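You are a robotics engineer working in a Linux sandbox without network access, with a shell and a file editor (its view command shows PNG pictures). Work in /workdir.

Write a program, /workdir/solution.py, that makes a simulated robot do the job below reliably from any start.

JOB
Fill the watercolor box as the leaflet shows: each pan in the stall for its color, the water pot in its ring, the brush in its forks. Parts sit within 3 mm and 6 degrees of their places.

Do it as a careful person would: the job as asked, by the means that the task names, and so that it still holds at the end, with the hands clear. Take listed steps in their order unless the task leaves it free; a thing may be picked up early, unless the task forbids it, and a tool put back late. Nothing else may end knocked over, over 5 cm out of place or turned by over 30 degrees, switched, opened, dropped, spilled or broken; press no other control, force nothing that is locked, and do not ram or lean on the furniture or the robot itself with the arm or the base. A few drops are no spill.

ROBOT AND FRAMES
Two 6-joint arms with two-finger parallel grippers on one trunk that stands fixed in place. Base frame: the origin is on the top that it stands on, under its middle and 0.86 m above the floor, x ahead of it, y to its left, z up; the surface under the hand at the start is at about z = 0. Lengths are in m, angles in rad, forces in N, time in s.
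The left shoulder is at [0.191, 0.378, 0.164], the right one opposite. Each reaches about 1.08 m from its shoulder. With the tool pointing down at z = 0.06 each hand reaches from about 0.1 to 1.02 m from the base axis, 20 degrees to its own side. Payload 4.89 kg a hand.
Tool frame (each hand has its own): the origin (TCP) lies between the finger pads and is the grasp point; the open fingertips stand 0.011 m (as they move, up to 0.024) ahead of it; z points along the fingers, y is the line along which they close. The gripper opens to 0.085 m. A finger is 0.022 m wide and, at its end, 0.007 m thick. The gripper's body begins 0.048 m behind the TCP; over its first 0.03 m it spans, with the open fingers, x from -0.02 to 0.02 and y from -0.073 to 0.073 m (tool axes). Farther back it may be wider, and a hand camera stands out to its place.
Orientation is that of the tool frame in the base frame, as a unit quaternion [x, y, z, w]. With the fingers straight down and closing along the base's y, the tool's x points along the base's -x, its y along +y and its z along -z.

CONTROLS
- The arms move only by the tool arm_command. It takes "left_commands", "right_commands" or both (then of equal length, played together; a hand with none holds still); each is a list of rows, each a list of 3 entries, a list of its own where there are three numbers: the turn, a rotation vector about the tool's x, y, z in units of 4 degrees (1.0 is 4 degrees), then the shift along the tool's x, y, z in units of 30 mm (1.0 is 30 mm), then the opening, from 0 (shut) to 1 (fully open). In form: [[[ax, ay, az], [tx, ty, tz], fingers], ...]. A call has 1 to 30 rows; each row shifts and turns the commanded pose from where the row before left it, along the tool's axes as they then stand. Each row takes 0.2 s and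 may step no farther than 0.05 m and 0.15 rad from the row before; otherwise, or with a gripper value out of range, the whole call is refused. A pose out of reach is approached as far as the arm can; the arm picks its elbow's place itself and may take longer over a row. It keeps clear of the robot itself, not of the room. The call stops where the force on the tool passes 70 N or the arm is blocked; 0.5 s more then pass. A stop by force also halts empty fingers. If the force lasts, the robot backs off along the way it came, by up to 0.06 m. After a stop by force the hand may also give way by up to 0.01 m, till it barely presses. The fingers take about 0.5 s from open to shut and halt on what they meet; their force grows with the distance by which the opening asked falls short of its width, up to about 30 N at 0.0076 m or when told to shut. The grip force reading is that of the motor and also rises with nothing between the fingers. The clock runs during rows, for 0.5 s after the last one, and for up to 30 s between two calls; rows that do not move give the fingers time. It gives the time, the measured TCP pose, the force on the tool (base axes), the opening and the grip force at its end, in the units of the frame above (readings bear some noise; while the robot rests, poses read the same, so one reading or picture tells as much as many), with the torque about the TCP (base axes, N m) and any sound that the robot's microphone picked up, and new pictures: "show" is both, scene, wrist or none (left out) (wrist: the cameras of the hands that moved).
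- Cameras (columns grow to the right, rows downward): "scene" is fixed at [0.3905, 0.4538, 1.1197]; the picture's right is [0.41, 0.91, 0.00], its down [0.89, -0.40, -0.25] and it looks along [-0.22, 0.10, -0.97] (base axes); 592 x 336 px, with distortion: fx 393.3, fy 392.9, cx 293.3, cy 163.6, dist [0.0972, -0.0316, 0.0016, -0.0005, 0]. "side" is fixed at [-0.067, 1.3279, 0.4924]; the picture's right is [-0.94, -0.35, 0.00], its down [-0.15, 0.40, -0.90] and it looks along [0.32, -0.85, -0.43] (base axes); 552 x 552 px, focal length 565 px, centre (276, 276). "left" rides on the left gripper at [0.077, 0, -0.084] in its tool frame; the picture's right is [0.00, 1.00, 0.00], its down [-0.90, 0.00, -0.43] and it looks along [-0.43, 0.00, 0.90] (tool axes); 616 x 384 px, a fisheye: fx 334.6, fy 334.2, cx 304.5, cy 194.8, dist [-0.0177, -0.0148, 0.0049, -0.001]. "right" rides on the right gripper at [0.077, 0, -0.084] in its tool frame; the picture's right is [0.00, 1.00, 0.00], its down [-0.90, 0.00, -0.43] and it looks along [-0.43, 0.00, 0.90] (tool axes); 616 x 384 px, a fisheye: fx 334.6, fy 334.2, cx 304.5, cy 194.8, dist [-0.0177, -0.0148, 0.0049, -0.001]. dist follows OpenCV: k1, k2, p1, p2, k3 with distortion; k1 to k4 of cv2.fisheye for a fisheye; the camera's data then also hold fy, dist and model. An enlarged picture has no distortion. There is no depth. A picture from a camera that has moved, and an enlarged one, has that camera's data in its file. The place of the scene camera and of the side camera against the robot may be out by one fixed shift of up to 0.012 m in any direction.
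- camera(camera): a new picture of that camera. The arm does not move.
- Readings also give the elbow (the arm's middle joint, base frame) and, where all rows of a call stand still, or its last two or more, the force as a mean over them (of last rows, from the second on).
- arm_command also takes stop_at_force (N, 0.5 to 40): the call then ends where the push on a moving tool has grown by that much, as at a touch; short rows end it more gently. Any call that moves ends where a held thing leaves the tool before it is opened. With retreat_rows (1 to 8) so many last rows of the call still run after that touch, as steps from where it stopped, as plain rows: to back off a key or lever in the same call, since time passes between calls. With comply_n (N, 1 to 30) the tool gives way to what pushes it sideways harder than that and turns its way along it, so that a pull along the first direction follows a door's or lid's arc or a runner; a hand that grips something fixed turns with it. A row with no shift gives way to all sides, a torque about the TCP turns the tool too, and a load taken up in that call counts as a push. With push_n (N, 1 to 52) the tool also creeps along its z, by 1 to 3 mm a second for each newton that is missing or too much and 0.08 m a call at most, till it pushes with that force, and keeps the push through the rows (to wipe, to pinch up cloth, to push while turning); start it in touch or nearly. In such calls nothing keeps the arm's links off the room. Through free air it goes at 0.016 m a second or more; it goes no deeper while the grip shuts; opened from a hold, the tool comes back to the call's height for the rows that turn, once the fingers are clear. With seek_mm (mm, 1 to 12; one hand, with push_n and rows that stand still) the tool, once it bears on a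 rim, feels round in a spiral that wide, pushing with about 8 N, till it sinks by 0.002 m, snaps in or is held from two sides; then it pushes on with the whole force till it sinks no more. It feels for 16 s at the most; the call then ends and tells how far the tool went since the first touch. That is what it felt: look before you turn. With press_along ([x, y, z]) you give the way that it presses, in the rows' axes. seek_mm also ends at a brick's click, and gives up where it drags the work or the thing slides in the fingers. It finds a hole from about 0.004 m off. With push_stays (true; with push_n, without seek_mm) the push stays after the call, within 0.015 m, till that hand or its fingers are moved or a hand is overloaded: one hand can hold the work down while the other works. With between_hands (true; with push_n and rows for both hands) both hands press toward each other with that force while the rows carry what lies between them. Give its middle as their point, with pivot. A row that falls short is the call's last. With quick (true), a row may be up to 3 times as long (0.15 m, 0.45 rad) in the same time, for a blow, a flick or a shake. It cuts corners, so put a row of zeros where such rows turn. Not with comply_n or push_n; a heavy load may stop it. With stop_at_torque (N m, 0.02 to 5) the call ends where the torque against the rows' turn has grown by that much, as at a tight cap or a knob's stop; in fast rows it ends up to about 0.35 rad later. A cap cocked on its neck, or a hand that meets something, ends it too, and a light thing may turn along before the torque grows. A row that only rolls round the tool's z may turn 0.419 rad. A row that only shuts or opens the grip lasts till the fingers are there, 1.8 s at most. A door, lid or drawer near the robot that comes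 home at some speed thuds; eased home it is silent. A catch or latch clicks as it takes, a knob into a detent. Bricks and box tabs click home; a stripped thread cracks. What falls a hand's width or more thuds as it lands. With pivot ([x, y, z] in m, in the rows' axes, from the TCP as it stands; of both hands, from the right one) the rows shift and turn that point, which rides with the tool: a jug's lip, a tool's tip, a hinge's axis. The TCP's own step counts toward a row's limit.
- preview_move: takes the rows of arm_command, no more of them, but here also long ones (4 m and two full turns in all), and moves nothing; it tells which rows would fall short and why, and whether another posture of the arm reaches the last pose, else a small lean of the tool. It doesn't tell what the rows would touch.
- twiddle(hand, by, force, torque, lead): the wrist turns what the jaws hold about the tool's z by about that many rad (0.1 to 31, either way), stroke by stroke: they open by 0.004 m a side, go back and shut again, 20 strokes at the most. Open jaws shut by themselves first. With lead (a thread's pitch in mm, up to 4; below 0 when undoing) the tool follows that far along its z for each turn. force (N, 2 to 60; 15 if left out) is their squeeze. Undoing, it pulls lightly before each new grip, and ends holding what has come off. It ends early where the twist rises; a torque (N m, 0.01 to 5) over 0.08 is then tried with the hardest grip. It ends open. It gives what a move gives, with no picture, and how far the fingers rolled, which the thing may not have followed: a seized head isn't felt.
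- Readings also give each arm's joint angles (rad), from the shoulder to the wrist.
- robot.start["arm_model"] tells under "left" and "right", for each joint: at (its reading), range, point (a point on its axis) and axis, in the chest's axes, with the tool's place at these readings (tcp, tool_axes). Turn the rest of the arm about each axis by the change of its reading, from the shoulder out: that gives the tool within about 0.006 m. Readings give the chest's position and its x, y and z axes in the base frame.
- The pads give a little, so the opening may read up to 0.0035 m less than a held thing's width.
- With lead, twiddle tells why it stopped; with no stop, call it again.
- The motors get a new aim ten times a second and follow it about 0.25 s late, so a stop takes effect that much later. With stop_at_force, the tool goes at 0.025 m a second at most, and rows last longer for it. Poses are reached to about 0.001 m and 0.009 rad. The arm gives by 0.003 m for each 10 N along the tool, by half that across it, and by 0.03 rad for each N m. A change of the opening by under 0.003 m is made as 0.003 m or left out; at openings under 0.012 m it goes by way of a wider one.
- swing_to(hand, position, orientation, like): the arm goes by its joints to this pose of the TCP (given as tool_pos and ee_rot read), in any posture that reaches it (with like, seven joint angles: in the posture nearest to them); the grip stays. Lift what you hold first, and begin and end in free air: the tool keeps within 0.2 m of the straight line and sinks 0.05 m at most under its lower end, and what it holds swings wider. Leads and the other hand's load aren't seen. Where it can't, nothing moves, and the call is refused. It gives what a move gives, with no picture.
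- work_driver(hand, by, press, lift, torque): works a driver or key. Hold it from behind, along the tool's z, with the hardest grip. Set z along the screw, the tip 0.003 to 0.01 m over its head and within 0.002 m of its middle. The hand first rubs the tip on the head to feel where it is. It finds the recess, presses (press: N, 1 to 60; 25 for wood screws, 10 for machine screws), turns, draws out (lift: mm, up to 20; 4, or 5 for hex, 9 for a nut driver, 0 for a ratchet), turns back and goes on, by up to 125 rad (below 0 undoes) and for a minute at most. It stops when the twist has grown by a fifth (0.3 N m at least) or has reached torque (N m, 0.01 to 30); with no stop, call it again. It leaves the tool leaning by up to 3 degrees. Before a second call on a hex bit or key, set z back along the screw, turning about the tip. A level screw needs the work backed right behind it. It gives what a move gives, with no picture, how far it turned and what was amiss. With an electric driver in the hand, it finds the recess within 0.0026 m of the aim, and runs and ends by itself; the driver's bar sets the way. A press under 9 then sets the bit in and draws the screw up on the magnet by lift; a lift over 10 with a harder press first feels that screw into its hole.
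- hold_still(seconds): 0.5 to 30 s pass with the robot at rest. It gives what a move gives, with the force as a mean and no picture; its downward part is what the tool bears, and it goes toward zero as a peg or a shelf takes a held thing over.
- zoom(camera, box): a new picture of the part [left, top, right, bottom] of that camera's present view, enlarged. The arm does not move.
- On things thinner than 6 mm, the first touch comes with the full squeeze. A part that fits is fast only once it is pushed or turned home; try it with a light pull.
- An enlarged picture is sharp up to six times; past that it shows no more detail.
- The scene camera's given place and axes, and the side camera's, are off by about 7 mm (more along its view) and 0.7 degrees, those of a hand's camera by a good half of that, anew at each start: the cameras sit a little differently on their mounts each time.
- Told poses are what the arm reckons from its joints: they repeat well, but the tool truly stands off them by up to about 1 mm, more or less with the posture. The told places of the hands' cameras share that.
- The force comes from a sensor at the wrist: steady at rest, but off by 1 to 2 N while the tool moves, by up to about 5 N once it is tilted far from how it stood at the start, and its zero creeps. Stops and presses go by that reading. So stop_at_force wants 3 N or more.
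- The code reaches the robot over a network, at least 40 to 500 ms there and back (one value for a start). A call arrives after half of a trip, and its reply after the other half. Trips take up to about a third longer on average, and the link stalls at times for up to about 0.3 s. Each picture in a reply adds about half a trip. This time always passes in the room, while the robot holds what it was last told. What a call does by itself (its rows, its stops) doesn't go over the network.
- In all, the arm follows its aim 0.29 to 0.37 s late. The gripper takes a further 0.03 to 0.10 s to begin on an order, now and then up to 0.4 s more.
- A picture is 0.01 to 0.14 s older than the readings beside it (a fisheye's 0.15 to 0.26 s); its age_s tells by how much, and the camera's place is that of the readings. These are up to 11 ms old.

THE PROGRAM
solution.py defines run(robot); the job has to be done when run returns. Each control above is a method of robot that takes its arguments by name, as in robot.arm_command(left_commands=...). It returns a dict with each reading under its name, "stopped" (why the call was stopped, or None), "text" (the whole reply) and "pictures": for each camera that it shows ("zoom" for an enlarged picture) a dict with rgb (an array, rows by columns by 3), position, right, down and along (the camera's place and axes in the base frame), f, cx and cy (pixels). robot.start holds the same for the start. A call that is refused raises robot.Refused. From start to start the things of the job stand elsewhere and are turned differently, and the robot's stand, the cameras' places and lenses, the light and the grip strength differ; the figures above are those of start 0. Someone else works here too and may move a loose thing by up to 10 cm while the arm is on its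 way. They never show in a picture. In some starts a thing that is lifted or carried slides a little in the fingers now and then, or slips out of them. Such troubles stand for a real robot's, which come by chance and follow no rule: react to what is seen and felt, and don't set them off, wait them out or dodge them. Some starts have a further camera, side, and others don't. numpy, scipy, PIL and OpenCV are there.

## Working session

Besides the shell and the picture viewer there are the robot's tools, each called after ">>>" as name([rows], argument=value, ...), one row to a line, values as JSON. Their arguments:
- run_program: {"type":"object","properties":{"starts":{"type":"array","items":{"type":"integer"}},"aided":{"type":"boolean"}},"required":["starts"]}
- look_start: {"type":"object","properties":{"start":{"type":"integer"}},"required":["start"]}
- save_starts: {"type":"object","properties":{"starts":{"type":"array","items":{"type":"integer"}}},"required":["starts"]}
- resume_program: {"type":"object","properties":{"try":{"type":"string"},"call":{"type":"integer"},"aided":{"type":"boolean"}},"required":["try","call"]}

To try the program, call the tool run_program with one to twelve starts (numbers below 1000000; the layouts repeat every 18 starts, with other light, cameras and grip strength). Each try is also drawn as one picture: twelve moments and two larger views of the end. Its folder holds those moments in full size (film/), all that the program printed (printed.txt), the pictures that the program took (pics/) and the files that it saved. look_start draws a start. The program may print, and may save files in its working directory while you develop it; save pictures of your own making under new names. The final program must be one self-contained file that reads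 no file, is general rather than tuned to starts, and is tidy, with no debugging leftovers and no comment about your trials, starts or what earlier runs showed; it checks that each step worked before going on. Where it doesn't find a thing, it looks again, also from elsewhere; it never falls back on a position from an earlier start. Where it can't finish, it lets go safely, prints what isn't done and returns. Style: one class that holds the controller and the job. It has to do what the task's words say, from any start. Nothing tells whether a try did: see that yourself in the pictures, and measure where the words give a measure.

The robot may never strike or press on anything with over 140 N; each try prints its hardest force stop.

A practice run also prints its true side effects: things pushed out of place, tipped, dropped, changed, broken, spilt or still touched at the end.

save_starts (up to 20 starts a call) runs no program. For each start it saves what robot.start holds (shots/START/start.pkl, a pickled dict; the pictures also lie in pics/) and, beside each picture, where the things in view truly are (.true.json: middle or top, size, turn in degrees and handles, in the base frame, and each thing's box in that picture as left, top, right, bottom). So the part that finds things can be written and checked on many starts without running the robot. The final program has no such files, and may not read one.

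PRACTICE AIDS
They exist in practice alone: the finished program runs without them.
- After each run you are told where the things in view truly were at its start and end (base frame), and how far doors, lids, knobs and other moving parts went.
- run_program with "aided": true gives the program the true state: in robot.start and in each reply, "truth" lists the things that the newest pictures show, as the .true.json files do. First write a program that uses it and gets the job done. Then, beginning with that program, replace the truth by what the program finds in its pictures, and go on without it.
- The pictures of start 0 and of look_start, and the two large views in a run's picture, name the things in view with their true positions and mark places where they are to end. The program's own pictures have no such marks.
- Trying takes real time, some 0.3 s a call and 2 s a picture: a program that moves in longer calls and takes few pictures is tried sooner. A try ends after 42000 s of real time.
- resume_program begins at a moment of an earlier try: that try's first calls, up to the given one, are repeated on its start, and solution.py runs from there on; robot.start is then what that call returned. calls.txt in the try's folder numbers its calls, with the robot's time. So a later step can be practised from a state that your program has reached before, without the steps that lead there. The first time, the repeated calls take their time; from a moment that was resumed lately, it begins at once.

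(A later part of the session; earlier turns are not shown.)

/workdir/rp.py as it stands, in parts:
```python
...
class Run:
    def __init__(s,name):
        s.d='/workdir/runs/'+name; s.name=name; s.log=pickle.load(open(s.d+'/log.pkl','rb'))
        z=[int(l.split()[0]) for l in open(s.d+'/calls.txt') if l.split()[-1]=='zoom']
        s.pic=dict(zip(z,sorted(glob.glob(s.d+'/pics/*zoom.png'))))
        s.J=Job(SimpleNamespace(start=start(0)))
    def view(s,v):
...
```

>>> run_program(starts=[128,133,134,140,143,122])

```text
start 128: the program ran to its end; ended at 8664 s after 3074 calls; force stops 1, the hardest at 85 N; side effects: sonic was pushed out of place; picture: runs/016_start128/film.png
truly, at the start (base frame, m): paint pan middle [0.225, 0.313, 0.016], turned -25.0 degrees; paint pan middle [0.41, 0.721, 0.013], turned -36.0 degrees; paint pan middle [0.15, 0.217, 0.013], turned 111.0 degrees; paint pan middle [0.175, 0.814, 0.016], turned -180.0 degrees; paint pan middle [0.33, 0.669, 0.016], turned -126.0 degrees; paint pan middle [0.406, 0.371, 0.014], turned 56.0 degrees; paint pan middle [0.385, 0.798, 0.016], turned 148.0 degrees; paint pan middle [0.229, 0.197, 0.013], turned 37.0 degrees; paint pan middle [0.346, 0.733, 0.016], turned -127.0 degrees; paint pan middle [0.164, 0.315, 0.016], turned -80.0 degrees; water pot middle [0.315, 0.822, 0.025], turned 26.0 degrees; pocket brush middle [0.356, 0.308, 0.013], turned -90.0 degrees; glass muller middle [0.33, -0.05, 0.05], turned 90.0 degrees; yellow t-shirt middle [0.242, 0.97, 0.032], its own corners (two of the hem, then the upper outer ends) [[0.186, 0.932, 0.001], [0.226, 0.953, 0.001], [0.322, 0.922, 0.005], [0.203, 1.061, 0.001]], the middle of its top edge [0.318,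 1.017, 0.009], 23% lying open; paint rag middle [0.256, 0.092, 0.001], its own corners [[0.336, 0.02, 0.001], [0.328, 0.168, 0.003], [0.181, 0.162, 0.003], [0.189, 0.015, 0.002]], 100% lying open; rinsing jar middle [0.49, 0.23, 0.05], turned 90.0 degrees
truly, at the end (base frame, m): paint pan middle [0.261, 0.604, 0.02], turned 90.0 degrees; paint pan middle [0.275, 0.576, 0.025], turned -84.0 degrees; paint pan middle [0.261, 0.548, 0.02], turned 90.0 degrees; paint pan middle [0.262, 0.52, 0.02], turned -90.0 degrees; paint pan middle [0.261, 0.493, 0.02], turned 90.0 degrees; paint pan middle [0.199, 0.604, 0.02], turned -90.0 degrees; paint pan middle [0.233, 0.667, 0.016], turned -105.0 degrees; paint pan middle [0.199, 0.548, 0.02], turned 90.0 degrees; paint pan middle [0.29, 0.695, 0.016], turned -172.0 degrees; paint pan middle [0.2, 0.492, 0.02], turned -90.0 degrees; water pot middle [0.254, 0.446, 0.029], turned -76.0 degrees; pocket brush middle [0.23, 0.532, 0.028], turned -90.0 degrees; glass muller middle [0.33, -0.05, 0.05], turned 90.0 degrees; rinsing jar middle [0.49, 0.23, 0.05], turned 90.0 degrees; paint rag middle [0.256, 0.092, 0.001], its own corners [[0.336, 0.02, 0.001], [0.328, 0.168, 0.003], [0.181, 0.162, 0.003], [0.189, 0.015, 0.002]], 100% lying open; glass mulling slab middle [0.52, -0.05, 0.005], turned -90.0 degrees
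truly, parts that move: brush spinner crank turns from 0 (shut) to 360 (open) degrees: 0 at the start, 0 to 0 on the way, 0 at the end; ultrasonic run key slides from 0 (shut) to 4 (open) mm: -0 at the start, -0 to -0 on the way, -0 at the end; paint shaker switch turns from 0 (shut) to 36 (open) degrees: -0 at the start, -0 to -0 on the way, -0 at the end
orange pan: it isn't held as it should be
orange pan: it isn't in sight
orange pan: it isn't in sight
orange pan: it isn't in sight
orange pan: it isn't in sight
pink pan: it isn't held as it should be
red pan: it isn't held as it should be
teal pan: it isn't held as it should be
teal pan: it isn't in sight
teal pan: it isn't in sight
teal pan: it isn't in sight
teal pan: it isn't in sight
teal pan: it isn't in sight
brown pan: the fingers met something on the way down
brown pan: the fingers met something on the way down
brown pan: the fingers met something on the way down
brown pan: the fingers met something on the way down
brown pan: the fingers met something on the way down
brown pan: the fingers met something on the way down
green pan: it isn't held as it should be
blue pan: it isn't held as it should be
water pot: it isn't held as it should be
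water pot: it isn't held as it should be
water pot: the fingers met something on the way down
brush: it isn't held as it should be
orange pan: it isn't in sight
orange pan: it isn't in sight
orange pan: it isn't in sight
orange pan: it isn't in sight
orange pan: it isn't in sight
orange pan: it isn't in sight
teal pan: it isn't in sight
teal pan: it isn't where it was
teal pan: it isn't in sight
teal pan: it isn't in sight
teal pan: it isn't in sight
teal pan: it isn't where it was
brown pan: it isn't held as it should be
brown pan: it isn't in sight
brown pan: it isn't where it was
brown pan: the fingers met something on the way down
brown pan: it isn't where it was
brown pan: the fingers met something on the way down
orange pan: it isn't in sight
orange pan: it isn't in sight
orange pan: it isn't in sight
orange pan: it isn't in sight
orange pan: it isn't in sight
orange pan: it isn't in sight
teal pan: the hand can't get there
teal pan: it isn't in sight
teal pan: it isn't in sight
teal pan: it isn't in sight
teal pan: it isn't in sight
teal pan: it isn't in sight
brown pan: there is no way to take it
brown pan: it isn't where it was
brown pan: it isn't where it was
brown pan: there is no way to take it
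brown pan: it isn't where it was
brown pan: it isn't in sight
Not in place: orange pan, teal pan, brown pan.
END ['orange pan', 'teal pan', 'brown pan'] 17507s real, 3112s cpu

start 133: the program ran to its end; ended at 5338 s after 1979 calls; force stops 0; side effects: none; picture: runs/016_start133/film.png
truly, at the start (base frame, m): paint pan middle [0.244, 0.374, 0.016], turned 172.0 degrees; paint pan middle [0.41, 0.758, 0.013], turned 60.0 degrees; paint pan middle [0.295, 0.204, 0.014], turned -50.0 degrees; paint pan middle [0.246, 0.761, 0.016], turned 153.0 degrees; paint pan middle [0.243, 0.825, 0.016], turned -173.0 degrees; paint pan middle [0.273, 0.284, 0.016], turned -116.0 degrees; paint pan middle [0.393, 0.672, 0.016], turned -106.0 degrees; paint pan middle [0.221, 0.197, 0.013], turned -122.0 degrees; paint pan middle [0.307, 0.789, 0.016], turned -160.0 degrees; paint pan middle [0.182, 0.339, 0.016], turned 154.0 degrees; water pot middle [0.306, 0.676, 0.025], turned 123.0 degrees; pocket brush middle [0.356, 0.308, 0.013], turned -90.0 degrees; glass mulling slab middle [0.52, -0.05, 0.005], turned -90.0 degrees; ink bottle middle [0.767, 0.063, 0.321], turned -89.0 degrees; yellow t-shirt middle [0.242, 0.97, 0.032], its own corners (two of the hem, then the upper outer ends) [[0.186, 0.932, 0.001], [0.226, 0.953, 0.001], [0.322, 0.922, 0.005], [0.203, 1.061, 0.001]], the middle of its top edge [0.318, 1.017, 0.009], 23% lying open; glass muller middle [0.33, -0.05, 0.05], turned 90.0 degrees
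truly, at the end (base frame, m): paint pan middle [0.263, 0.604, 0.02], turned -90.0 degrees; paint pan middle [0.263, 0.575, 0.02], turned -90.0 degrees; paint pan middle [0.263, 0.547, 0.02], turned -90.0 degrees; paint pan middle [0.263, 0.519, 0.02], turned 90.0 degrees; paint pan middle [0.327, 0.604, 0.02], turned -150.0 degrees; paint pan middle [0.201, 0.603, 0.02], turned -90.0 degrees; paint pan middle [0.201, 0.575, 0.02], turned 90.0 degrees; paint pan middle [0.2, 0.547, 0.02], turned -90.0 degrees; paint pan middle [0.201, 0.52, 0.02], turned 90.0 degrees; paint pan middle [0.2, 0.491, 0.02], turned -90.0 degrees; water pot middle [0.255, 0.435, 0.036], turned 71.0 degrees; pocket brush middle [0.231, 0.531, 0.028], turned -90.0 degrees; paint rag middle [0.256, 0.092, 0.001], its own corners [[0.336, 0.02, 0.001], [0.328, 0.168, 0.003], [0.181, 0.162, 0.003], [0.189, 0.015, 0.002]], 100% lying open; rinsing jar middle [0.49, 0.23, 0.05], turned 90.0 degrees; brush spinner crank middle [0.548, -0.4, 0.046], turned to 0.0 degrees (shut 0.0, open 360.0); wooden palette middle [0.28, -0.23, 0.003], turned -86.0 degrees
truly, parts that move: brush spinner crank turns from 0 (shut) to 360 (open) degrees: 0 at the start, 0 to 0 on the way, 0 at the end; ultrasonic run key slides from 0 (shut) to 4 (open) mm: -0 at the start, -0 to -0 on the way, -0 at the end
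purple pan: it isn't held as it should be
purple pan: it isn't in sight
purple pan: it isn't in sight
purple pan: it isn't in sight
purple pan: it isn't in sight
purple pan: it isn't in sight
orange pan: it isn't held as it should be
pink pan: it isn't held as it should be
red pan: it isn't held as it should be
yellow pan: it isn't held as it should be
black pan: it isn't held as it should be
water pot: it isn't held as it should be
water pot: it isn't in sight
water pot: it isn't in sight
water pot: it isn't in sight
water pot: it isn't in sight
water pot: it isn't in sight
brush: it isn't held as it should be
purple pan: it isn't in sight
purple pan: it isn't in sight
purple pan: it isn't in sight
purple pan: it isn't in sight
purple pan: it isn't in sight
purple pan: it isn't in sight
water pot: it isn't in sight
water pot: it isn't in sight
water pot: it isn't in sight
water pot: it isn't in sight
water pot: it isn't in sight
water pot: it isn't in sight
purple pan: it isn't in sight
purple pan: it isn't in sight
purple pan: it isn't in sight
purple pan: it isn't in sight
purple pan: it isn't in sight
purple pan: it isn't in sight
water pot: it isn't in sight
water pot: it isn't in sight
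water pot: it isn't in sight
water pot: it isn't in sight
water pot: it isn't in sight
water pot: it isn't in sight
Not in place: purple pan, water pot.
END ['purple pan', 'water pot'] 10633s real, 1613s cpu

start 134: the program ran to its end; ended at 4090 s after 1638 calls; force stops 0; side effects: none; picture: runs/016_start134/film.png
truly, at the start (base frame, m): paint pan middle [0.322, 0.349, 0.016], turned 174.0 degrees; paint pan middle [0.297, 0.846, 0.012], turned 16.0 degrees; paint pan middle [0.231, 0.31, 0.016], turned -10.0 degrees; paint pan middle [0.357, 0.679, 0.016], turned 121.0 degrees; paint pan middle [0.408, 0.8, 0.014], turned -62.0 degrees; paint pan middle [0.197, 0.373, 0.016], turned 157.0 degrees; paint pan middle [0.36, 0.731, 0.016], turned 4.0 degrees; paint pan middle [0.205, 0.202, 0.014], turned 47.0 degrees; paint pan middle [0.264, 0.368, 0.016], turned 33.0 degrees; paint pan middle [0.312, 0.256, 0.016], turned -72.0 degrees; water pot middle [0.3, 0.764, 0.025], turned 126.0 degrees; pocket brush middle [0.356, 0.308, 0.013], turned -90.0 degrees; yellow t-shirt middle [0.242, 0.97, 0.032], its own corners (two of the hem, then the upper outer ends) [[0.186, 0.932, 0.001], [0.226, 0.953, 0.001], [0.322, 0.922, 0.005], [0.203, 1.061, 0.001]], the middle of its top edge [0.318, 1.017, 0.009], 23% lying open; airbrush colour cup middle [0.38, 0.91, 0.016], turned 90.0 degrees; airbrush colour cup middle [0.38, 0.97, 0.016], turned 90.0 degrees; separated paint bottle middle [0.38, 1.08, 0.048], turned 90.0 degrees
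truly, at the end (base frame, m): paint pan middle [0.262, 0.603, 0.02], turned -90.0 degrees; paint pan middle [0.273, 0.696, 0.016], turned -70.0 degrees; paint pan middle [0.262, 0.548, 0.02], turned 90.0 degrees; paint pan middle [0.263, 0.519, 0.02], turned 89.0 degrees; paint pan middle [0.279, 0.656, 0.016], turned 58.0 degrees; paint pan middle [0.201, 0.604, 0.02], turned -90.0 degrees; paint pan middle [0.2, 0.575, 0.02], turned -90.0 degrees; paint pan middle [0.201, 0.548, 0.02], turned 90.0 degrees; paint pan middle [0.2, 0.519, 0.02], turned 90.0 degrees; paint pan middle [0.201, 0.492, 0.02], turned -90.0 degrees; water pot middle [0.255, 0.445, 0.029], turned -15.0 degrees; pocket brush middle [0.231, 0.531, 0.028], turned -91.0 degrees; watercolor box middle [0.28, 0.52, 0.02], turned -90.0 degrees; watercolor parts board middle [0.28, 0.52, 0.006], turned -90.0 degrees; airbrush colour cup middle [0.38, 0.91, 0.016], turned 90.0 degrees; ultrasonic run key middle [0.471, 0.858, 0.03], slid to -0.0 (shut 0.0, open 0.004)
truly, parts that move: brush spinner crank turns from 0 (shut) to 360 (open) degrees: 0 at the start, 0 to 0 on the way, 0 at the end; ultrasonic run key slides from 0 (shut) to 4 (open) mm: -0 at the start, -0 to -0 on the way, -0 at the end
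purple pan: it isn't held as it should be
purple pan: it isn't in sight
purple pan: it isn't in sight
purple pan: it isn't in sight
purple pan: it isn't in sight
purple pan: it isn't in sight
orange pan: it isn't held as it should be
orange pan: the fingers met something on the way down
orange pan: the fingers met something on the way down
orange pan: the fingers met something on the way down
orange pan: the fingers met something on the way down
red pan: it isn't held as it should be
yellow pan: it isn't held as it should be
black pan: it isn't held as it should be
teal pan: it isn't held as it should be
water pot: it isn't held as it should be
water pot: it isn't in sight
water pot: it isn't in sight
water pot: it isn't held as it should be
water pot: it isn't held as it should be
brush: it isn't held as it should be
purple pan: it isn't in sight
purple pan: it isn't in sight
purple pan: it isn't in sight
purple pan: it isn't in sight
purple pan: it isn't in sight
purple pan: it isn't in sight
orange pan: the fingers met something on the way down
orange pan: the fingers met something on the way down
orange pan: the fingers met something on the way down
orange pan: the fingers met something on the way down
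orange pan: the fingers met something on the way down
orange pan: the fingers met something on the way down
purple pan: it isn't in sight
purple pan: it isn't in sight
purple pan: it isn't in sight
purple pan: it isn't in sight
purple pan: it isn't in sight
purple pan: it isn't in sight
orange pan: the fingers met something on the way down
orange pan: the fingers met something on the way down
orange pan: the fingers met something on the way down
orange pan: the fingers met something on the way down
orange pan: the fingers met something on the way down
orange pan: the fingers met something on the way down
Not in place: purple pan, orange pan.
END ['purple pan', 'orange pan'] 8525s real, 1324s cpu

start 140: the program ran to its end; ended at 1476 s after 506 calls; force stops 0; side effects: none; picture: runs/016_start140/film.png
truly, at the start (base frame, m): paint pan middle [0.397, 0.351, 0.016], turned -88.0 degrees; paint pan middle [0.294, 0.726, 0.016], turned 91.0 degrees; paint pan middle [0.264, 0.249, 0.016], turned 44.0 degrees; paint pan middle [0.136, 0.718, 0.012], turned -179.0 degrees; paint pan middle [0.298, 0.771, 0.016], turned -119.0 degrees; paint pan middle [0.364, 0.218, 0.016], turned -172.0 degrees; paint pan middle [0.39, 0.798, 0.016], turned -73.0 degrees; paint pan middle [0.23, 0.308, 0.016], turned -153.0 degrees; paint pan middle [0.357, 0.661, 0.016], turned -72.0 degrees; paint pan middle [0.406, 0.276, 0.014], turned 131.0 degrees; water pot middle [0.157, 0.846, 0.021], turned -143.0 degrees; pocket brush middle [0.356, 0.308, 0.013], turned -90.0 degrees; rinsing jar middle [0.49, 0.23, 0.05], turned 90.0 degrees; glass mulling slab middle [0.52, -0.05, 0.005], turned -90.0 degrees; glass muller middle [0.33, -0.05, 0.05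], turned 90.0 degrees; ink bottle middle [0.762, 0.113, 0.321], turned -71.0 degrees
truly, at the end (base frame, m): paint pan middle [0.262, 0.603, 0.02], turned -90.0 degrees; paint pan middle [0.262, 0.575, 0.02], turned 90.0 degrees; paint pan middle [0.261, 0.547, 0.02], turned 90.0 degrees; paint pan middle [0.261, 0.519, 0.02], turned -89.0 degrees; paint pan middle [0.261, 0.491, 0.02], turned -90.0 degrees; paint pan middle [0.364, 0.218, 0.016], turned -172.0 degrees; paint pan middle [0.199, 0.575, 0.02], turned 90.0 degrees; paint pan middle [0.23, 0.308, 0.016], turned -153.0 degrees; paint pan middle [0.358, 0.662, 0.016], turned -72.0 degrees; paint pan middle [0.322, 0.498, 0.02], turned 138.0 degrees; water pot middle [0.157, 0.846, 0.021], turned -143.0 degrees; pocket brush middle [0.356, 0.308, 0.013], turned -90.0 degrees; watercolor parts board middle [0.28, 0.52, 0.006], turned -90.0 degrees; watercolor box middle [0.28, 0.52, 0.02], turned -90.0 degrees; painting bench top left drawer middle [0.277, 0.68, -0.13], slid to 0.0 (shut 0.0, open 0.601); watercolor leaflet middle [0.552, 0.548, 0.133], turned -86.0 degrees
truly, parts that move: ultrasonic run key slides from 0 (shut) to 4 (open) mm: -0 at the start, -0 to -0 on the way, -0 at the end; brush spinner crank turns from 0 (shut) to 360 (open) degrees: 0 at the start, 0 to 0 on the way, 0 at the end; painting bench top left drawer slides from 0 (shut) to 601 (open) mm: 0 at the start, 0 to 0 on the way, 0 at the end; painting bench top right drawer slides from 0 (shut) to 601 (open) mm: 0 at the start, 0 to 0 on the way, 0 at the end; paint shaker switch turns from 0 (shut) to 36 (open) degrees: -0 at the start, -0 to -0 on the way, -0 at the end; painting bench bottom left drawer slides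 from 0 (shut) to 601 (open) mm: 0 at the start, 0 to 0 on the way, 0 at the end
purple pan: it isn't held as it should be
pink pan: it isn't held as it should be
red pan: it isn't held as it should be
yellow pan: it isn't held as it should be
black pan: it isn't held as it should be
black pan: it isn't where it was
black pan: it isn't where it was
black pan: it isn't where it was
black pan: it isn't where it was
black pan: it isn't where it was
teal pan: it isn't held as it should be
Stopped: the rows must be a list of 1 to 30 entries
Not in place: black pan, brown pan, green pan, blue pan, water pot, brush.
END ['black pan', 'brown pan', 'green pan', 'blue pan', 'water pot', 'brush'] 3432s real, 656s cpu

start 143: the program ran to its end; ended at 6153 s after 2126 calls; force stops 0; side effects: none; picture: runs/016_start143/film.png
truly, at the start (base frame, m): paint pan middle [0.165, 0.2, 0.013], turned 4.0 degrees; paint pan middle [0.145, 0.716, 0.012], turned -155.0 degrees; paint pan middle [0.195, 0.254, 0.016], turned 96.0 degrees; paint pan middle [0.348, 0.783, 0.016], turned 179.0 degrees; paint pan middle [0.264, 0.84, 0.013], turned -27.0 degrees; paint pan middle [0.215, 0.362, 0.016], turned 122.0 degrees; paint pan middle [0.248, 0.783, 0.016], turned 171.0 degrees; paint pan middle [0.289, 0.281, 0.016], turned -159.0 degrees; paint pan middle [0.258, 0.661, 0.016], turned -46.0 degrees; paint pan middle [0.41, 0.358, 0.012], turned 0.0 degrees; water pot middle [0.349, 0.846, 0.021], turned 16.0 degrees; pocket brush middle [0.356, 0.308, 0.013], turned -90.0 degrees; ink bottle middle [0.767, 0.063, 0.321], turned -89.0 degrees; ink bottle middle [0.78, -0.007, 0.321], turned -59.0 degrees; ink bottle middle [0.762, 0.113, 0.321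], turned -71.0 degrees; ink bottle middle [0.776, -0.065, 0.321], turned -103.0 degrees
truly, at the end (base frame, m): paint pan middle [0.262, 0.604, 0.02], turned 90.0 degrees; paint pan middle [0.261, 0.575, 0.02], turned 90.0 degrees; paint pan middle [0.262, 0.547, 0.02], turned 90.0 degrees; paint pan middle [0.261, 0.52, 0.02], turned -90.0 degrees; paint pan middle [0.262, 0.492, 0.02], turned -90.0 degrees; paint pan middle [0.199, 0.603, 0.02], turned -90.0 degrees; paint pan middle [0.2, 0.575, 0.02], turned 90.0 degrees; paint pan middle [0.2, 0.548, 0.02], turned -90.0 degrees; paint pan middle [0.2, 0.519, 0.02], turned 90.0 degrees; paint pan middle [0.2, 0.492, 0.02], turned -90.0 degrees; water pot middle [0.254, 0.444, 0.029], turned -35.0 degrees; pocket brush middle [0.231, 0.531, 0.028], turned -90.0 degrees; watercolor box middle [0.28, 0.52, 0.02], turned -90.0 degrees; watercolor parts board middle [0.28, 0.52, 0.006], turned -90.0 degrees; watercolor leaflet middle [0.574, 0.594, 0.133], turned -90.0 degrees; painting bench top left drawer middle [0.277, 0.68, -0.13], slid to 0.0 (shut 0.0, open 0.601)
truly, parts that move: ultrasonic run key slides from 0 (shut) to 4 (open) mm: -0 at the start, -0 to -0 on the way, -0 at the end; brush spinner crank turns from 0 (shut) to 360 (open) degrees: 0 at the start, 0 to 0 on the way, 0 at the end; painting bench top left drawer slides from 0 (shut) to 601 (open) mm: 0 at the start, 0 to 0 on the way, 0 at the end; painting bench top right drawer slides from 0 (shut) to 601 (open) mm: 0 at the start, 0 to 0 on the way, 0 at the end; painting bench bottom right drawer slides from 0 (shut) to 601 (open) mm: 0 at the start, 0 to 0 on the way, 0 at the end; painting bench bottom left drawer slides from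 0 (shut) to 601 (open) mm: 0 at the start, 0 to 0 on the way, 0 at the end
purple pan: it isn't held as it should be
pink pan: it isn't held as it should be
red pan: it isn't held as it should be
yellow pan: it isn't held as it should be
yellow pan: it isn't held as it should be
black pan: it isn't held as it should be
brown pan: it isn't held as it should be
blue pan: it isn't held as it should be
water pot: it isn't held as it should be
water pot: it isn't held as it should be
water pot: it isn't where it was
water pot: it isn't where it was
water pot: it isn't where it was
water pot: it isn't where it was
brush: it isn't held as it should be
brush: it isn't in sight
brush: it isn't in sight
brush: it isn't in sight
brush: it isn't in sight
brush: it isn't in sight
water pot: it isn't where it was
water pot: it isn't where it was
water pot: it isn't held as it should be
water pot: it isn't where it was
water pot: it isn't where it was
brush: it isn't in sight
brush: it isn't in sight
brush: it isn't in sight
brush: it isn't in sight
brush: it isn't in sight
brush: it isn't in sight
water pot: it isn't where it was
water pot: the box isn't where it was
water pot: the fingers met something on the way down
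brush: it isn't in sight
brush: it isn't in sight
brush: it isn't in sight
The box is filled.
END [] 13036s real, 2565s cpu

start 122: the program ran to its end; ended at 1618 s after 703 calls; force stops 0; side effects: none; picture: runs/016_start122/film.png
truly, at the start (base frame, m): paint pan middle [0.397, 0.351, 0.016], turned -88.0 degrees; paint pan middle [0.294, 0.726, 0.016], turned 91.0 degrees; paint pan middle [0.264, 0.249, 0.016], turned 44.0 degrees; paint pan middle [0.136, 0.718, 0.012], turned -179.0 degrees; paint pan middle [0.298, 0.771, 0.016], turned -119.0 degrees; paint pan middle [0.364, 0.218, 0.016], turned -172.0 degrees; paint pan middle [0.39, 0.798, 0.016], turned -73.0 degrees; paint pan middle [0.23, 0.308, 0.016], turned -153.0 degrees; paint pan middle [0.357, 0.661, 0.016], turned -72.0 degrees; paint pan middle [0.406, 0.276, 0.014], turned 131.0 degrees; water pot middle [0.157, 0.846, 0.021], turned -143.0 degrees; pocket brush middle [0.356, 0.308, 0.013], turned -90.0 degrees; glass mulling slab middle [0.52, -0.05, 0.005], turned -90.0 degrees; glass muller middle [0.33, -0.05, 0.05], turned 90.0 degrees; rinsing jar middle [0.49, 0.23, 0.05], turned 90.0 degrees; ink bottle middle [0.767, 0.063, 0.321], turned -89.0 degrees
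truly, at the end (base frame, m): paint pan middle [0.262, 0.604, 0.02], turned -90.0 degrees; paint pan middle [0.262, 0.576, 0.02], turned -90.0 degrees; paint pan middle [0.262, 0.547, 0.02], turned 90.0 degrees; paint pan middle [0.318, 0.67, 0.016], turned 79.0 degrees; paint pan middle [0.324, 0.527, 0.02], turned -31.0 degrees; paint pan middle [0.364, 0.218, 0.016], turned -172.0 degrees; paint pan middle [0.39, 0.799, 0.016], turned -72.0 degrees; paint pan middle [0.23, 0.308, 0.016], turned -153.0 degrees; paint pan middle [0.361, 0.663, 0.016], turned -70.0 degrees; paint pan middle [0.199, 0.491, 0.02], turned -90.0 degrees; water pot middle [0.157, 0.846, 0.021], turned -143.0 degrees; pocket brush middle [0.356, 0.308, 0.013], turned -90.0 degrees; ultrasonic run key middle [0.471, 0.858, 0.03], slid to -0.0 (shut 0.0, open 0.004); airbrush colour cup middle [0.38, 0.91, 0.016], turned 90.0 degrees; airbrush colour cup middle [0.38, 0.97, 0.016], turned 90.0 degrees; ultrasonic cleaner middle [0.56, 0.9, 0.038], turned -90.0 degrees
truly, parts that move: ultrasonic run key slides from 0 (shut) to 4 (open) mm: -0 at the start, -0 to -0 on the way, -0 at the end; brush spinner crank turns from 0 (shut) to 360 (open) degrees: 0 at the start, 0 to 0 on the way, 0 at the end; painting bench top left drawer slides from 0 (shut) to 601 (open) mm: 0 at the start, 0 to 0 on the way, 0 at the end; painting bench top right drawer slides from 0 (shut) to 601 (open) mm: 0 at the start, 0 to 0 on the way, 0 at the end; painting bench bottom left drawer slides from 0 (shut) to 601 (open) mm: 0 at the start, 0 to 0 on the way, 0 at the end
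purple pan: it isn't held as it should be
purple pan: it isn't in sight
purple pan: it isn't in sight
purple pan: it isn't in sight
purple pan: it isn't in sight
purple pan: it isn't in sight
orange pan: it isn't held as it should be
pink pan: it isn't held as it should be
pink pan: it isn't in sight
pink pan: it isn't in sight
pink pan: it isn't where it was
pink pan: it isn't in sight
pink pan: it isn't in sight
Stopped: the rows must be a list of 1 to 30 entries
Not in place: purple pan, pink pan, teal pan, brown pan, green pan, blue pan, water pot, brush.
END ['purple pan', 'pink pan', 'teal pan', 'brown pan', 'green pan', 'blue pan', 'water pot', 'brush'] 3462s real, 437s cpu
```

```bash
cd /workdir
cd runs; grep -n "MOVE-SHORT" 016_start128/dev.txt | grep -v -e "MOVE-SHORT set_down" -e "MOVE-SHORT pick" | cut -c1-420 | head -8; grep -h "MOVE-SHORT" 016_*/dev.txt | awk '{print $4}' | sort | uniq -c; grep -h -A2 INJECT 016_start{128,133,134}/dev.txt | grep INJECT | cut -c1-80 | head -40 | paste - - 
```

```text
55:[75 224s]   MOVE-SHORT go [ 4.6 16.6 -0.8  0.4 -1.5 12.6] F [0.4, -0.2, -0.6] open 0.016  ([-1.038, -0.274, 0.0, 2.51, 2.077, 1.745, -0.799], array([ 0., 15.]), array([263.64, 576.01,  80.74]), [])
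115:[327 987s]   MOVE-SHORT go [ 4.6 19.5 -1.7  0.3 -0.   6.6] F [0.8, -0.2, 0.4] open 0.028  ([-1.306, -0.421, 0.0, 2.573, 1.834, 1.442, 0.365], array([90., 20.]), array([260.48, 525.13,  79.34]), [])
142:[379 1104s]   MOVE-SHORT go [  9.9 -16.8   1.3   1.2   0.2  -6.6] F [0.5, 0.4, -0.6] open 0.028  ([-1.173, -0.459, 0.0, 2.583, 1.892, 1.506, 0.283], array([90., 15.]), array([260.59, 551.24,  79.7 ]), [])
236:[525 1399s]   MOVE-SHORT go [0.7 0.1 0.5 0.2 0.  0.2] F [0.2, 0.3, -0.5] open 0.028  ([-1.56, -0.117, 0.0, 2.398, 1.585, 1.559, 0.014], array([90., 40.]), array([198.03, 587.51,  80.05]), [])
329:[834 2143s]   MOVE-SHORT inspect [ 33.9  61.  -30.3  12.1  -8.   -6.6] F [1.2, 1.0, 0.2] open 0.048  ([-1.306, 0.173, 0.0, 2.777, 3.604, 1.337, 2.848], array([-120.,   25.]), array([306.86, 666.9 , 102.85]), ["left hand out of reach, approached as far as the arm can: row 1 (row 1: the arm would meet the robot's body; short by 0.025 m and 0.087 rad)"])
337:[843 2156s]   MOVE-SHORT inspect [ 34.4  60.7 -30.9  12.4  -8.   -6.5] F [1.6, 0.4, 0.7] open 0.048  ([-1.302, 0.18, 0.0, 2.779, 3.618, 1.342, 2.852], array([-120.,   25.]), array([306.79, 667.  , 102.83]), ["left hand out of reach, approached as far as the arm can: row 1 (row 1: the arm would meet the robot's body; short by 0.025 m and 0.087 rad)"])
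352:[861 2183s]   MOVE-SHORT inspect [ 34.4  61.5 -30.3  12.3  -7.9  -6.9] F [1.5, 1.6, 0.2] open 0.048  ([-1.304, 0.176, 0.0, 2.777, 3.611, 1.337, 2.843], array([-120.,   25.]), array([306.83, 666.94, 102.77]), ["left hand out of reach, approached as far as the arm can: row 1 (row 1: the arm would meet the robot's body; short by 0.025 m and 0.087 rad)"])
373:[890 2241s]   MOVE-SHORT go [  80.  -110.1   -5.3   -9.8    0.1  -88.6] F [1.1, -0.4, 0.9] open 0.016  ([-0.483, -0.522, 0.0, 2.679, 2.126, 1.758, 1.101], array([-180.,  -15.]), array([204.55, 547.6 ,  79.96]), [])
     52 go
      6 inspect
     26 pick
      2 retreat
     16 set_down
[74 223s] INJECT orange pan [268. 593.  80.]	[326 986s] INJECT pink pan [265. 545.  78.]
[378 1103s] INJECT red pan [270. 534.  81.]	[524 1398s] INJECT teal pan [199. 588.  81.]
[889 2240s] INJECT green pan [285. 438.  75.]	[925 2312s] INJECT blue pan [259. 585.  77.]
[960 2385s] INJECT water pot [289. 464.  87.]	[998 2585s] INJECT water pot [264. 451.  86.]
[1127 3225s] INJECT brush [229. 524.  89.]	[1836 5115s] INJECT brown pan [263. 588.  85.]
[37 148s] INJECT purple pan [299. 571.  97.]	[265 698s] INJECT orange pan [303. 607.  98.]
[316 806s] INJECT pink pan [276. 570.  97.]	[359 886s] INJECT red pan [262. 554.  78.]
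[410 1004s] INJECT yellow pan [290. 526.  77.]	[461 1102s] INJECT black pan [226. 477.  79.]
[612 1435s] INJECT water pot [265. 452.  84.]	[869 2245s] INJECT brush [233. 529.  89.]
[37 139s] INJECT purple pan [348. 581.  97.]	[269 636s] INJECT orange pan [274. 597.  93.]
[370 824s] INJECT red pan [276. 517.  79.]	[405 892s] INJECT yellow pan [262. 614.  76.]
[448 971s] INJECT black pan [205. 493.  79.]	[516 1117s] INJECT teal pan [249. 623.  79.]
[622 1319s] INJECT water pot [266. 452.  86.]	[795 2033s] INJECT water pot [289. 377.  79.]
[809 2076s] INJECT water pot [264. 437.  86.]	[899 2424s] INJECT brush [267. 536.  86.]
```

```bash
cd /workdir/runs; grep -n "MOVE-SHORT" 016_start128/dev.txt | grep -v "open 0.0[0-9]*  (" | grep -v -e "set_down" -e " pick " | cut -c1-330; echo; grep -n -B9 "MOVE-SHORT retreat" 016_start128/dev.txt | cut -c1-200 | head -34
```

```text
884:[2481 7069s]   MOVE-SHORT go [-20.1   0.   31.    0.7 -14.    1.1] F [-2.5, -1.9, 6.0] open 0.036 stopped in row 11 (left hand): the force on the tool passed its limit at 85 N (the readings are from after the stop); the commanded pose is now the measured one ([-0.531, 0.353, 0.0, 1.74, 1.712, 1.726, 2.801], array([-172.,  -3
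```

View /workdir/runs/016_start128/film.png

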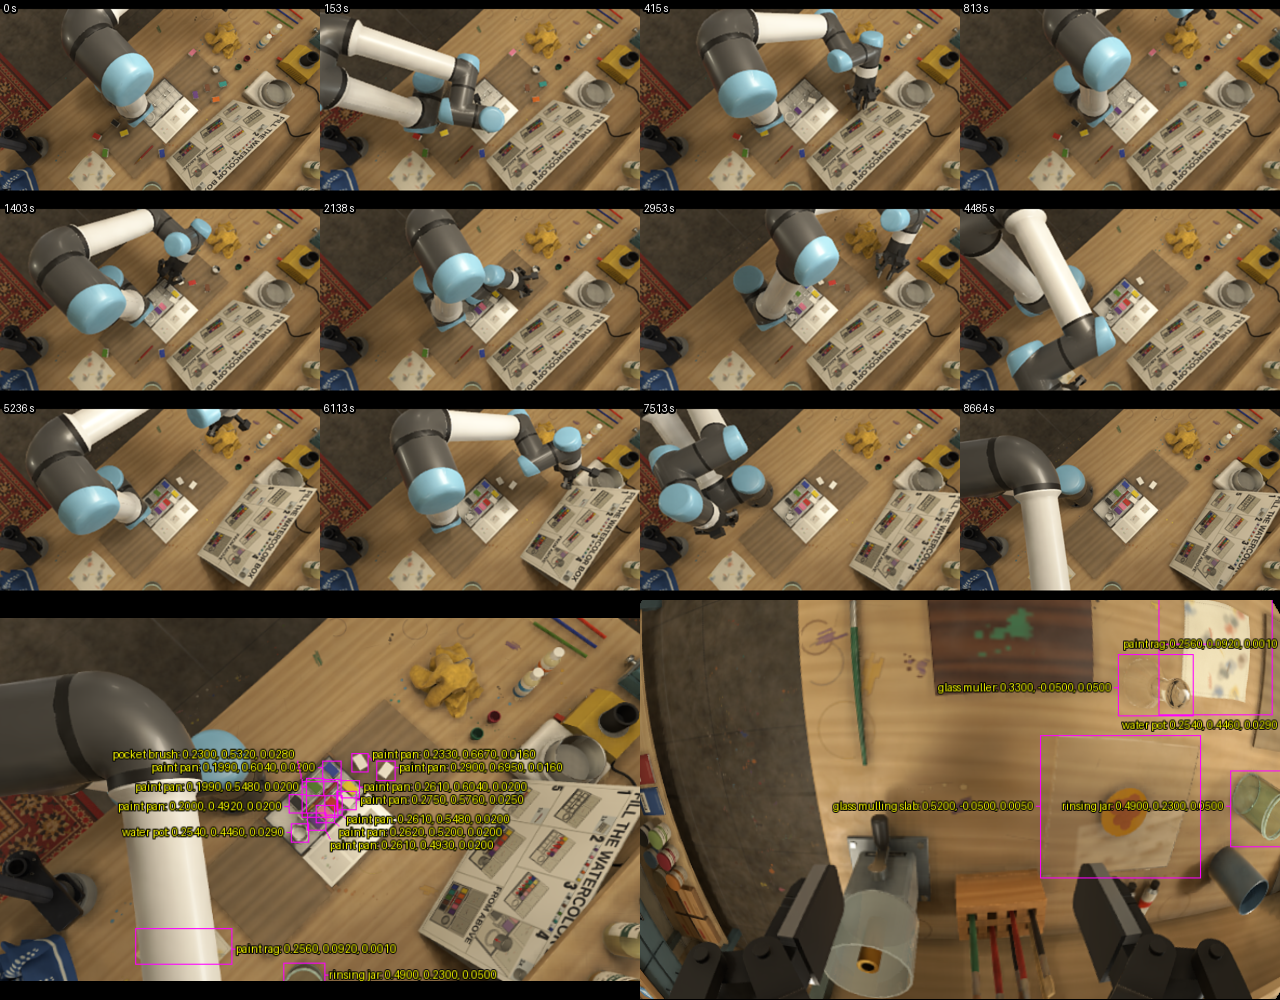

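```bash
cd /workdir; for s in 128 143 140; do grep -B4 "PLAN" runs/016_start$s/dev.txt | grep "MEASURE" | awk '{for(i=1;i<=NF;i++) if($i ~ /^[01]\.[0-9][0-9]$/){ if($i<0.8) print; break}}' | cut -c1-110 | sed "s/^/$s /" | head -14; done; sed -i "s/        s.J=Job(SimpleNamespace(start=start(0)))/        s.J=Job(SimpleNamespace(start=start(0))); s.J.state=dict(s.J.state)/" rp.py; grep -h -A6 "INJECT purple" runs/016_start{133,134,122}/dev.txt | grep MEASURE | cut -c1-100;  grep -h -A7 -E "INJECT (orange|teal)" runs/016_start128/dev.txt | grep MEASURE | cut -c1-100
```

```text
128 [341 1017s]   MEASURE pink pan [339, 341] 0.48 [262.7 610.1  37. ] up 0.21
128 [385 1112s]   MEASURE red pan [383, 385] 0.70 [263.2 461.5  28.5] up 0.94
128 [991 2539s]   MEASURE water pot [989, 991] 0.73 [333.7 564.7  30. ] up 1.00
128 [1053 2898s]   MEASURE water pot [1051, 1053] 0.39 [200.  143.2  30.3] up 0.81
128 [1061 2953s]   MEASURE water pot [1059, 1061] 0.54 [480.7 736.6  32.8] up 0.86
128 [1087 3076s]   MEASURE water pot [1085, 1087] 0.49 [266.2 608.1  50.8] up 0.89
128 [1134 3236s]   MEASURE brush [1132, 1134] 0.51 [311.7 449.4  11.6] up 1.00
128 [1581 4452s]   MEASURE teal pan [1579, 1581] 0.38 [461.  465.7  24.9] up 0.06
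128 [1589 4472s]   MEASURE teal pan [1587, 1589] 0.41 [381.4 911.5  19.4] up 0.94
128 [1809 5049s]   MEASURE teal pan [1807, 1809] 0.00 [518.9 803.1  20.1] up 0.94
128 [1817 5065s]   MEASURE teal pan [1815, 1817] 0.49 [522.2 758.2  32.1] up 0.04
128 [1920 5366s]   MEASURE brown pan [1918, 1920] 0.35 [232.3 491.8  39.8] up 0.88
128 [1940 5434s]   MEASURE brown pan [1938, 1940] 0.66 [527.8 561.7  12.3] up 0.96
128 [2006 5636s]   MEASURE brown pan [2004, 2006] 0.37 [228.2 491.1  17.7] up 1.00
143 [43 139s]   MEASURE purple pan [41, 43] 0.31 [317.6 611.9  23.7] up 0.86
143 [123 295s]   MEASURE pink pan [121, 123] 0.00 [294.7 569.5  54.7] up 1.00
143 [182 409s]   MEASURE red pan [180, 182] 0.00 [291.4 444.6  53.1] up 1.00
143 [225 488s]   MEASURE yellow pan [223, 225] 0.00 [401.9 526.5  50.2] up 0.99
143 [337 704s]   MEASURE brown pan [335, 337] 0.02 [201.9 518.2  56.5] up 1.00
143 [509 1150s]   MEASURE water pot [507, 509] 0.46 [493.5 758.4  34.5] up 0.89
143 [563 1372s]   MEASURE water pot [561, 563] 0.67 [248.  698.   27.5] up -0.03
143 [602 1531s]   MEASURE water pot [600, 602] 0.47 [247.8 693.   26.3] up 0.00
143 [614 1591s]   MEASURE water pot [612, 614] 0.28 [257.1 436.4  33.2] up 0.92
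143 [693 1827s]   MEASURE water pot [691, 693] 0.37 [478.4 241.2  28.9] up 0.03
143 [708 1866s]   MEASURE water pot [706, 708] 0.41 [248.4 701.8  25.9] up 0.10
143 [716 1894s]   MEASURE water pot [714, 716] 0.69 [247.9 698.   27. ] up -0.01
143 [1004 2554s]   MEASURE water pot [1002, 1004] 0.46 [497.2 763.8  32.8] up 0.84
143 [1016 2592s]   MEASURE water pot [1014, 1016] 0.39 [256.9 697.2  34.1] up 0.83
140 [99 256s]   MEASURE pink pan [97, 99] 0.00 [307.2 625.2  54.5] up 0.79
140 [142 337s]   MEASURE red pan [140, 142] 0.00 [258.4 547.1  54.7] up 1.00
140 [217 492s]   MEASURE yellow pan [215, 217] 0.00 [260.4 599.2  55.1] up 0.99
140 [292 720s]   MEASURE black pan [290, 292] 0.60 [287.6 509.5  22.3] up 0.01
140 [323 849s]   MEASURE black pan [321, 323] 0.46 [485.3 457.3  19. ] up -0.11
140 [331 885s]   MEASURE black pan [329, 331] 0.74 [286.5 566.1  24.2] up -0.26
140 [363 1010s]   MEASURE black pan [361, 363] 0.43 [255.2 429.   28.8] up -0.19
140 [371 1042s]   MEASURE black pan [369, 371] 0.67 [283.5 514.7  15.6] up -0.34
140 [378 1067s]   MEASURE black pan [376, 378] 0.76 [284.6 503.2  16.1] up -0.15
140 [443 1321s]   MEASURE black pan [441, 443] 0.27 [290.1 588.3  29.6] up 0.14
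140 [451 1355s]   MEASURE black pan [449, 451] 0.46 [483.1 407.4  16.2] up -1.00
[44 158s]   MEASURE purple pan [42, 44] 0.29 [290.4 596.   33.1] up 0.02
[52 185s]   MEASURE purple pan [50, 52] 0.00 [326.  606.1  25.6] up 0.92
[44 149s]   MEASURE purple pan [42, 44] 0.00 [339.8 588.1  72. ] up 0.73
[52 165s]   MEASURE purple pan [50, 52] 0.34 [527.7 568.3  21.6] up 0.82
[43 145s]   MEASURE purple pan [41, 43] 0.00 [271.6 510.1  53.8] up 1.00
[51 164s]   MEASURE purple pan [49, 51] 0.27 [279.7 430.6  25.1] up 0.10
[81 233s]   MEASURE orange pan [79, 81] 0.00 [268.1 594.1  55.9] up 0.99
[89 251s]   MEASURE orange pan [87, 89] 0.22 [194.9 918.   19.4] up 0.80
[531 1408s]   MEASURE teal pan [529, 531] 0.00 [195.6 576.2  58.5] up 1.00
[539 1423s]   MEASURE teal pan [537, 539] 0.42 [492.8 646.4  23.6] up 0.88
```

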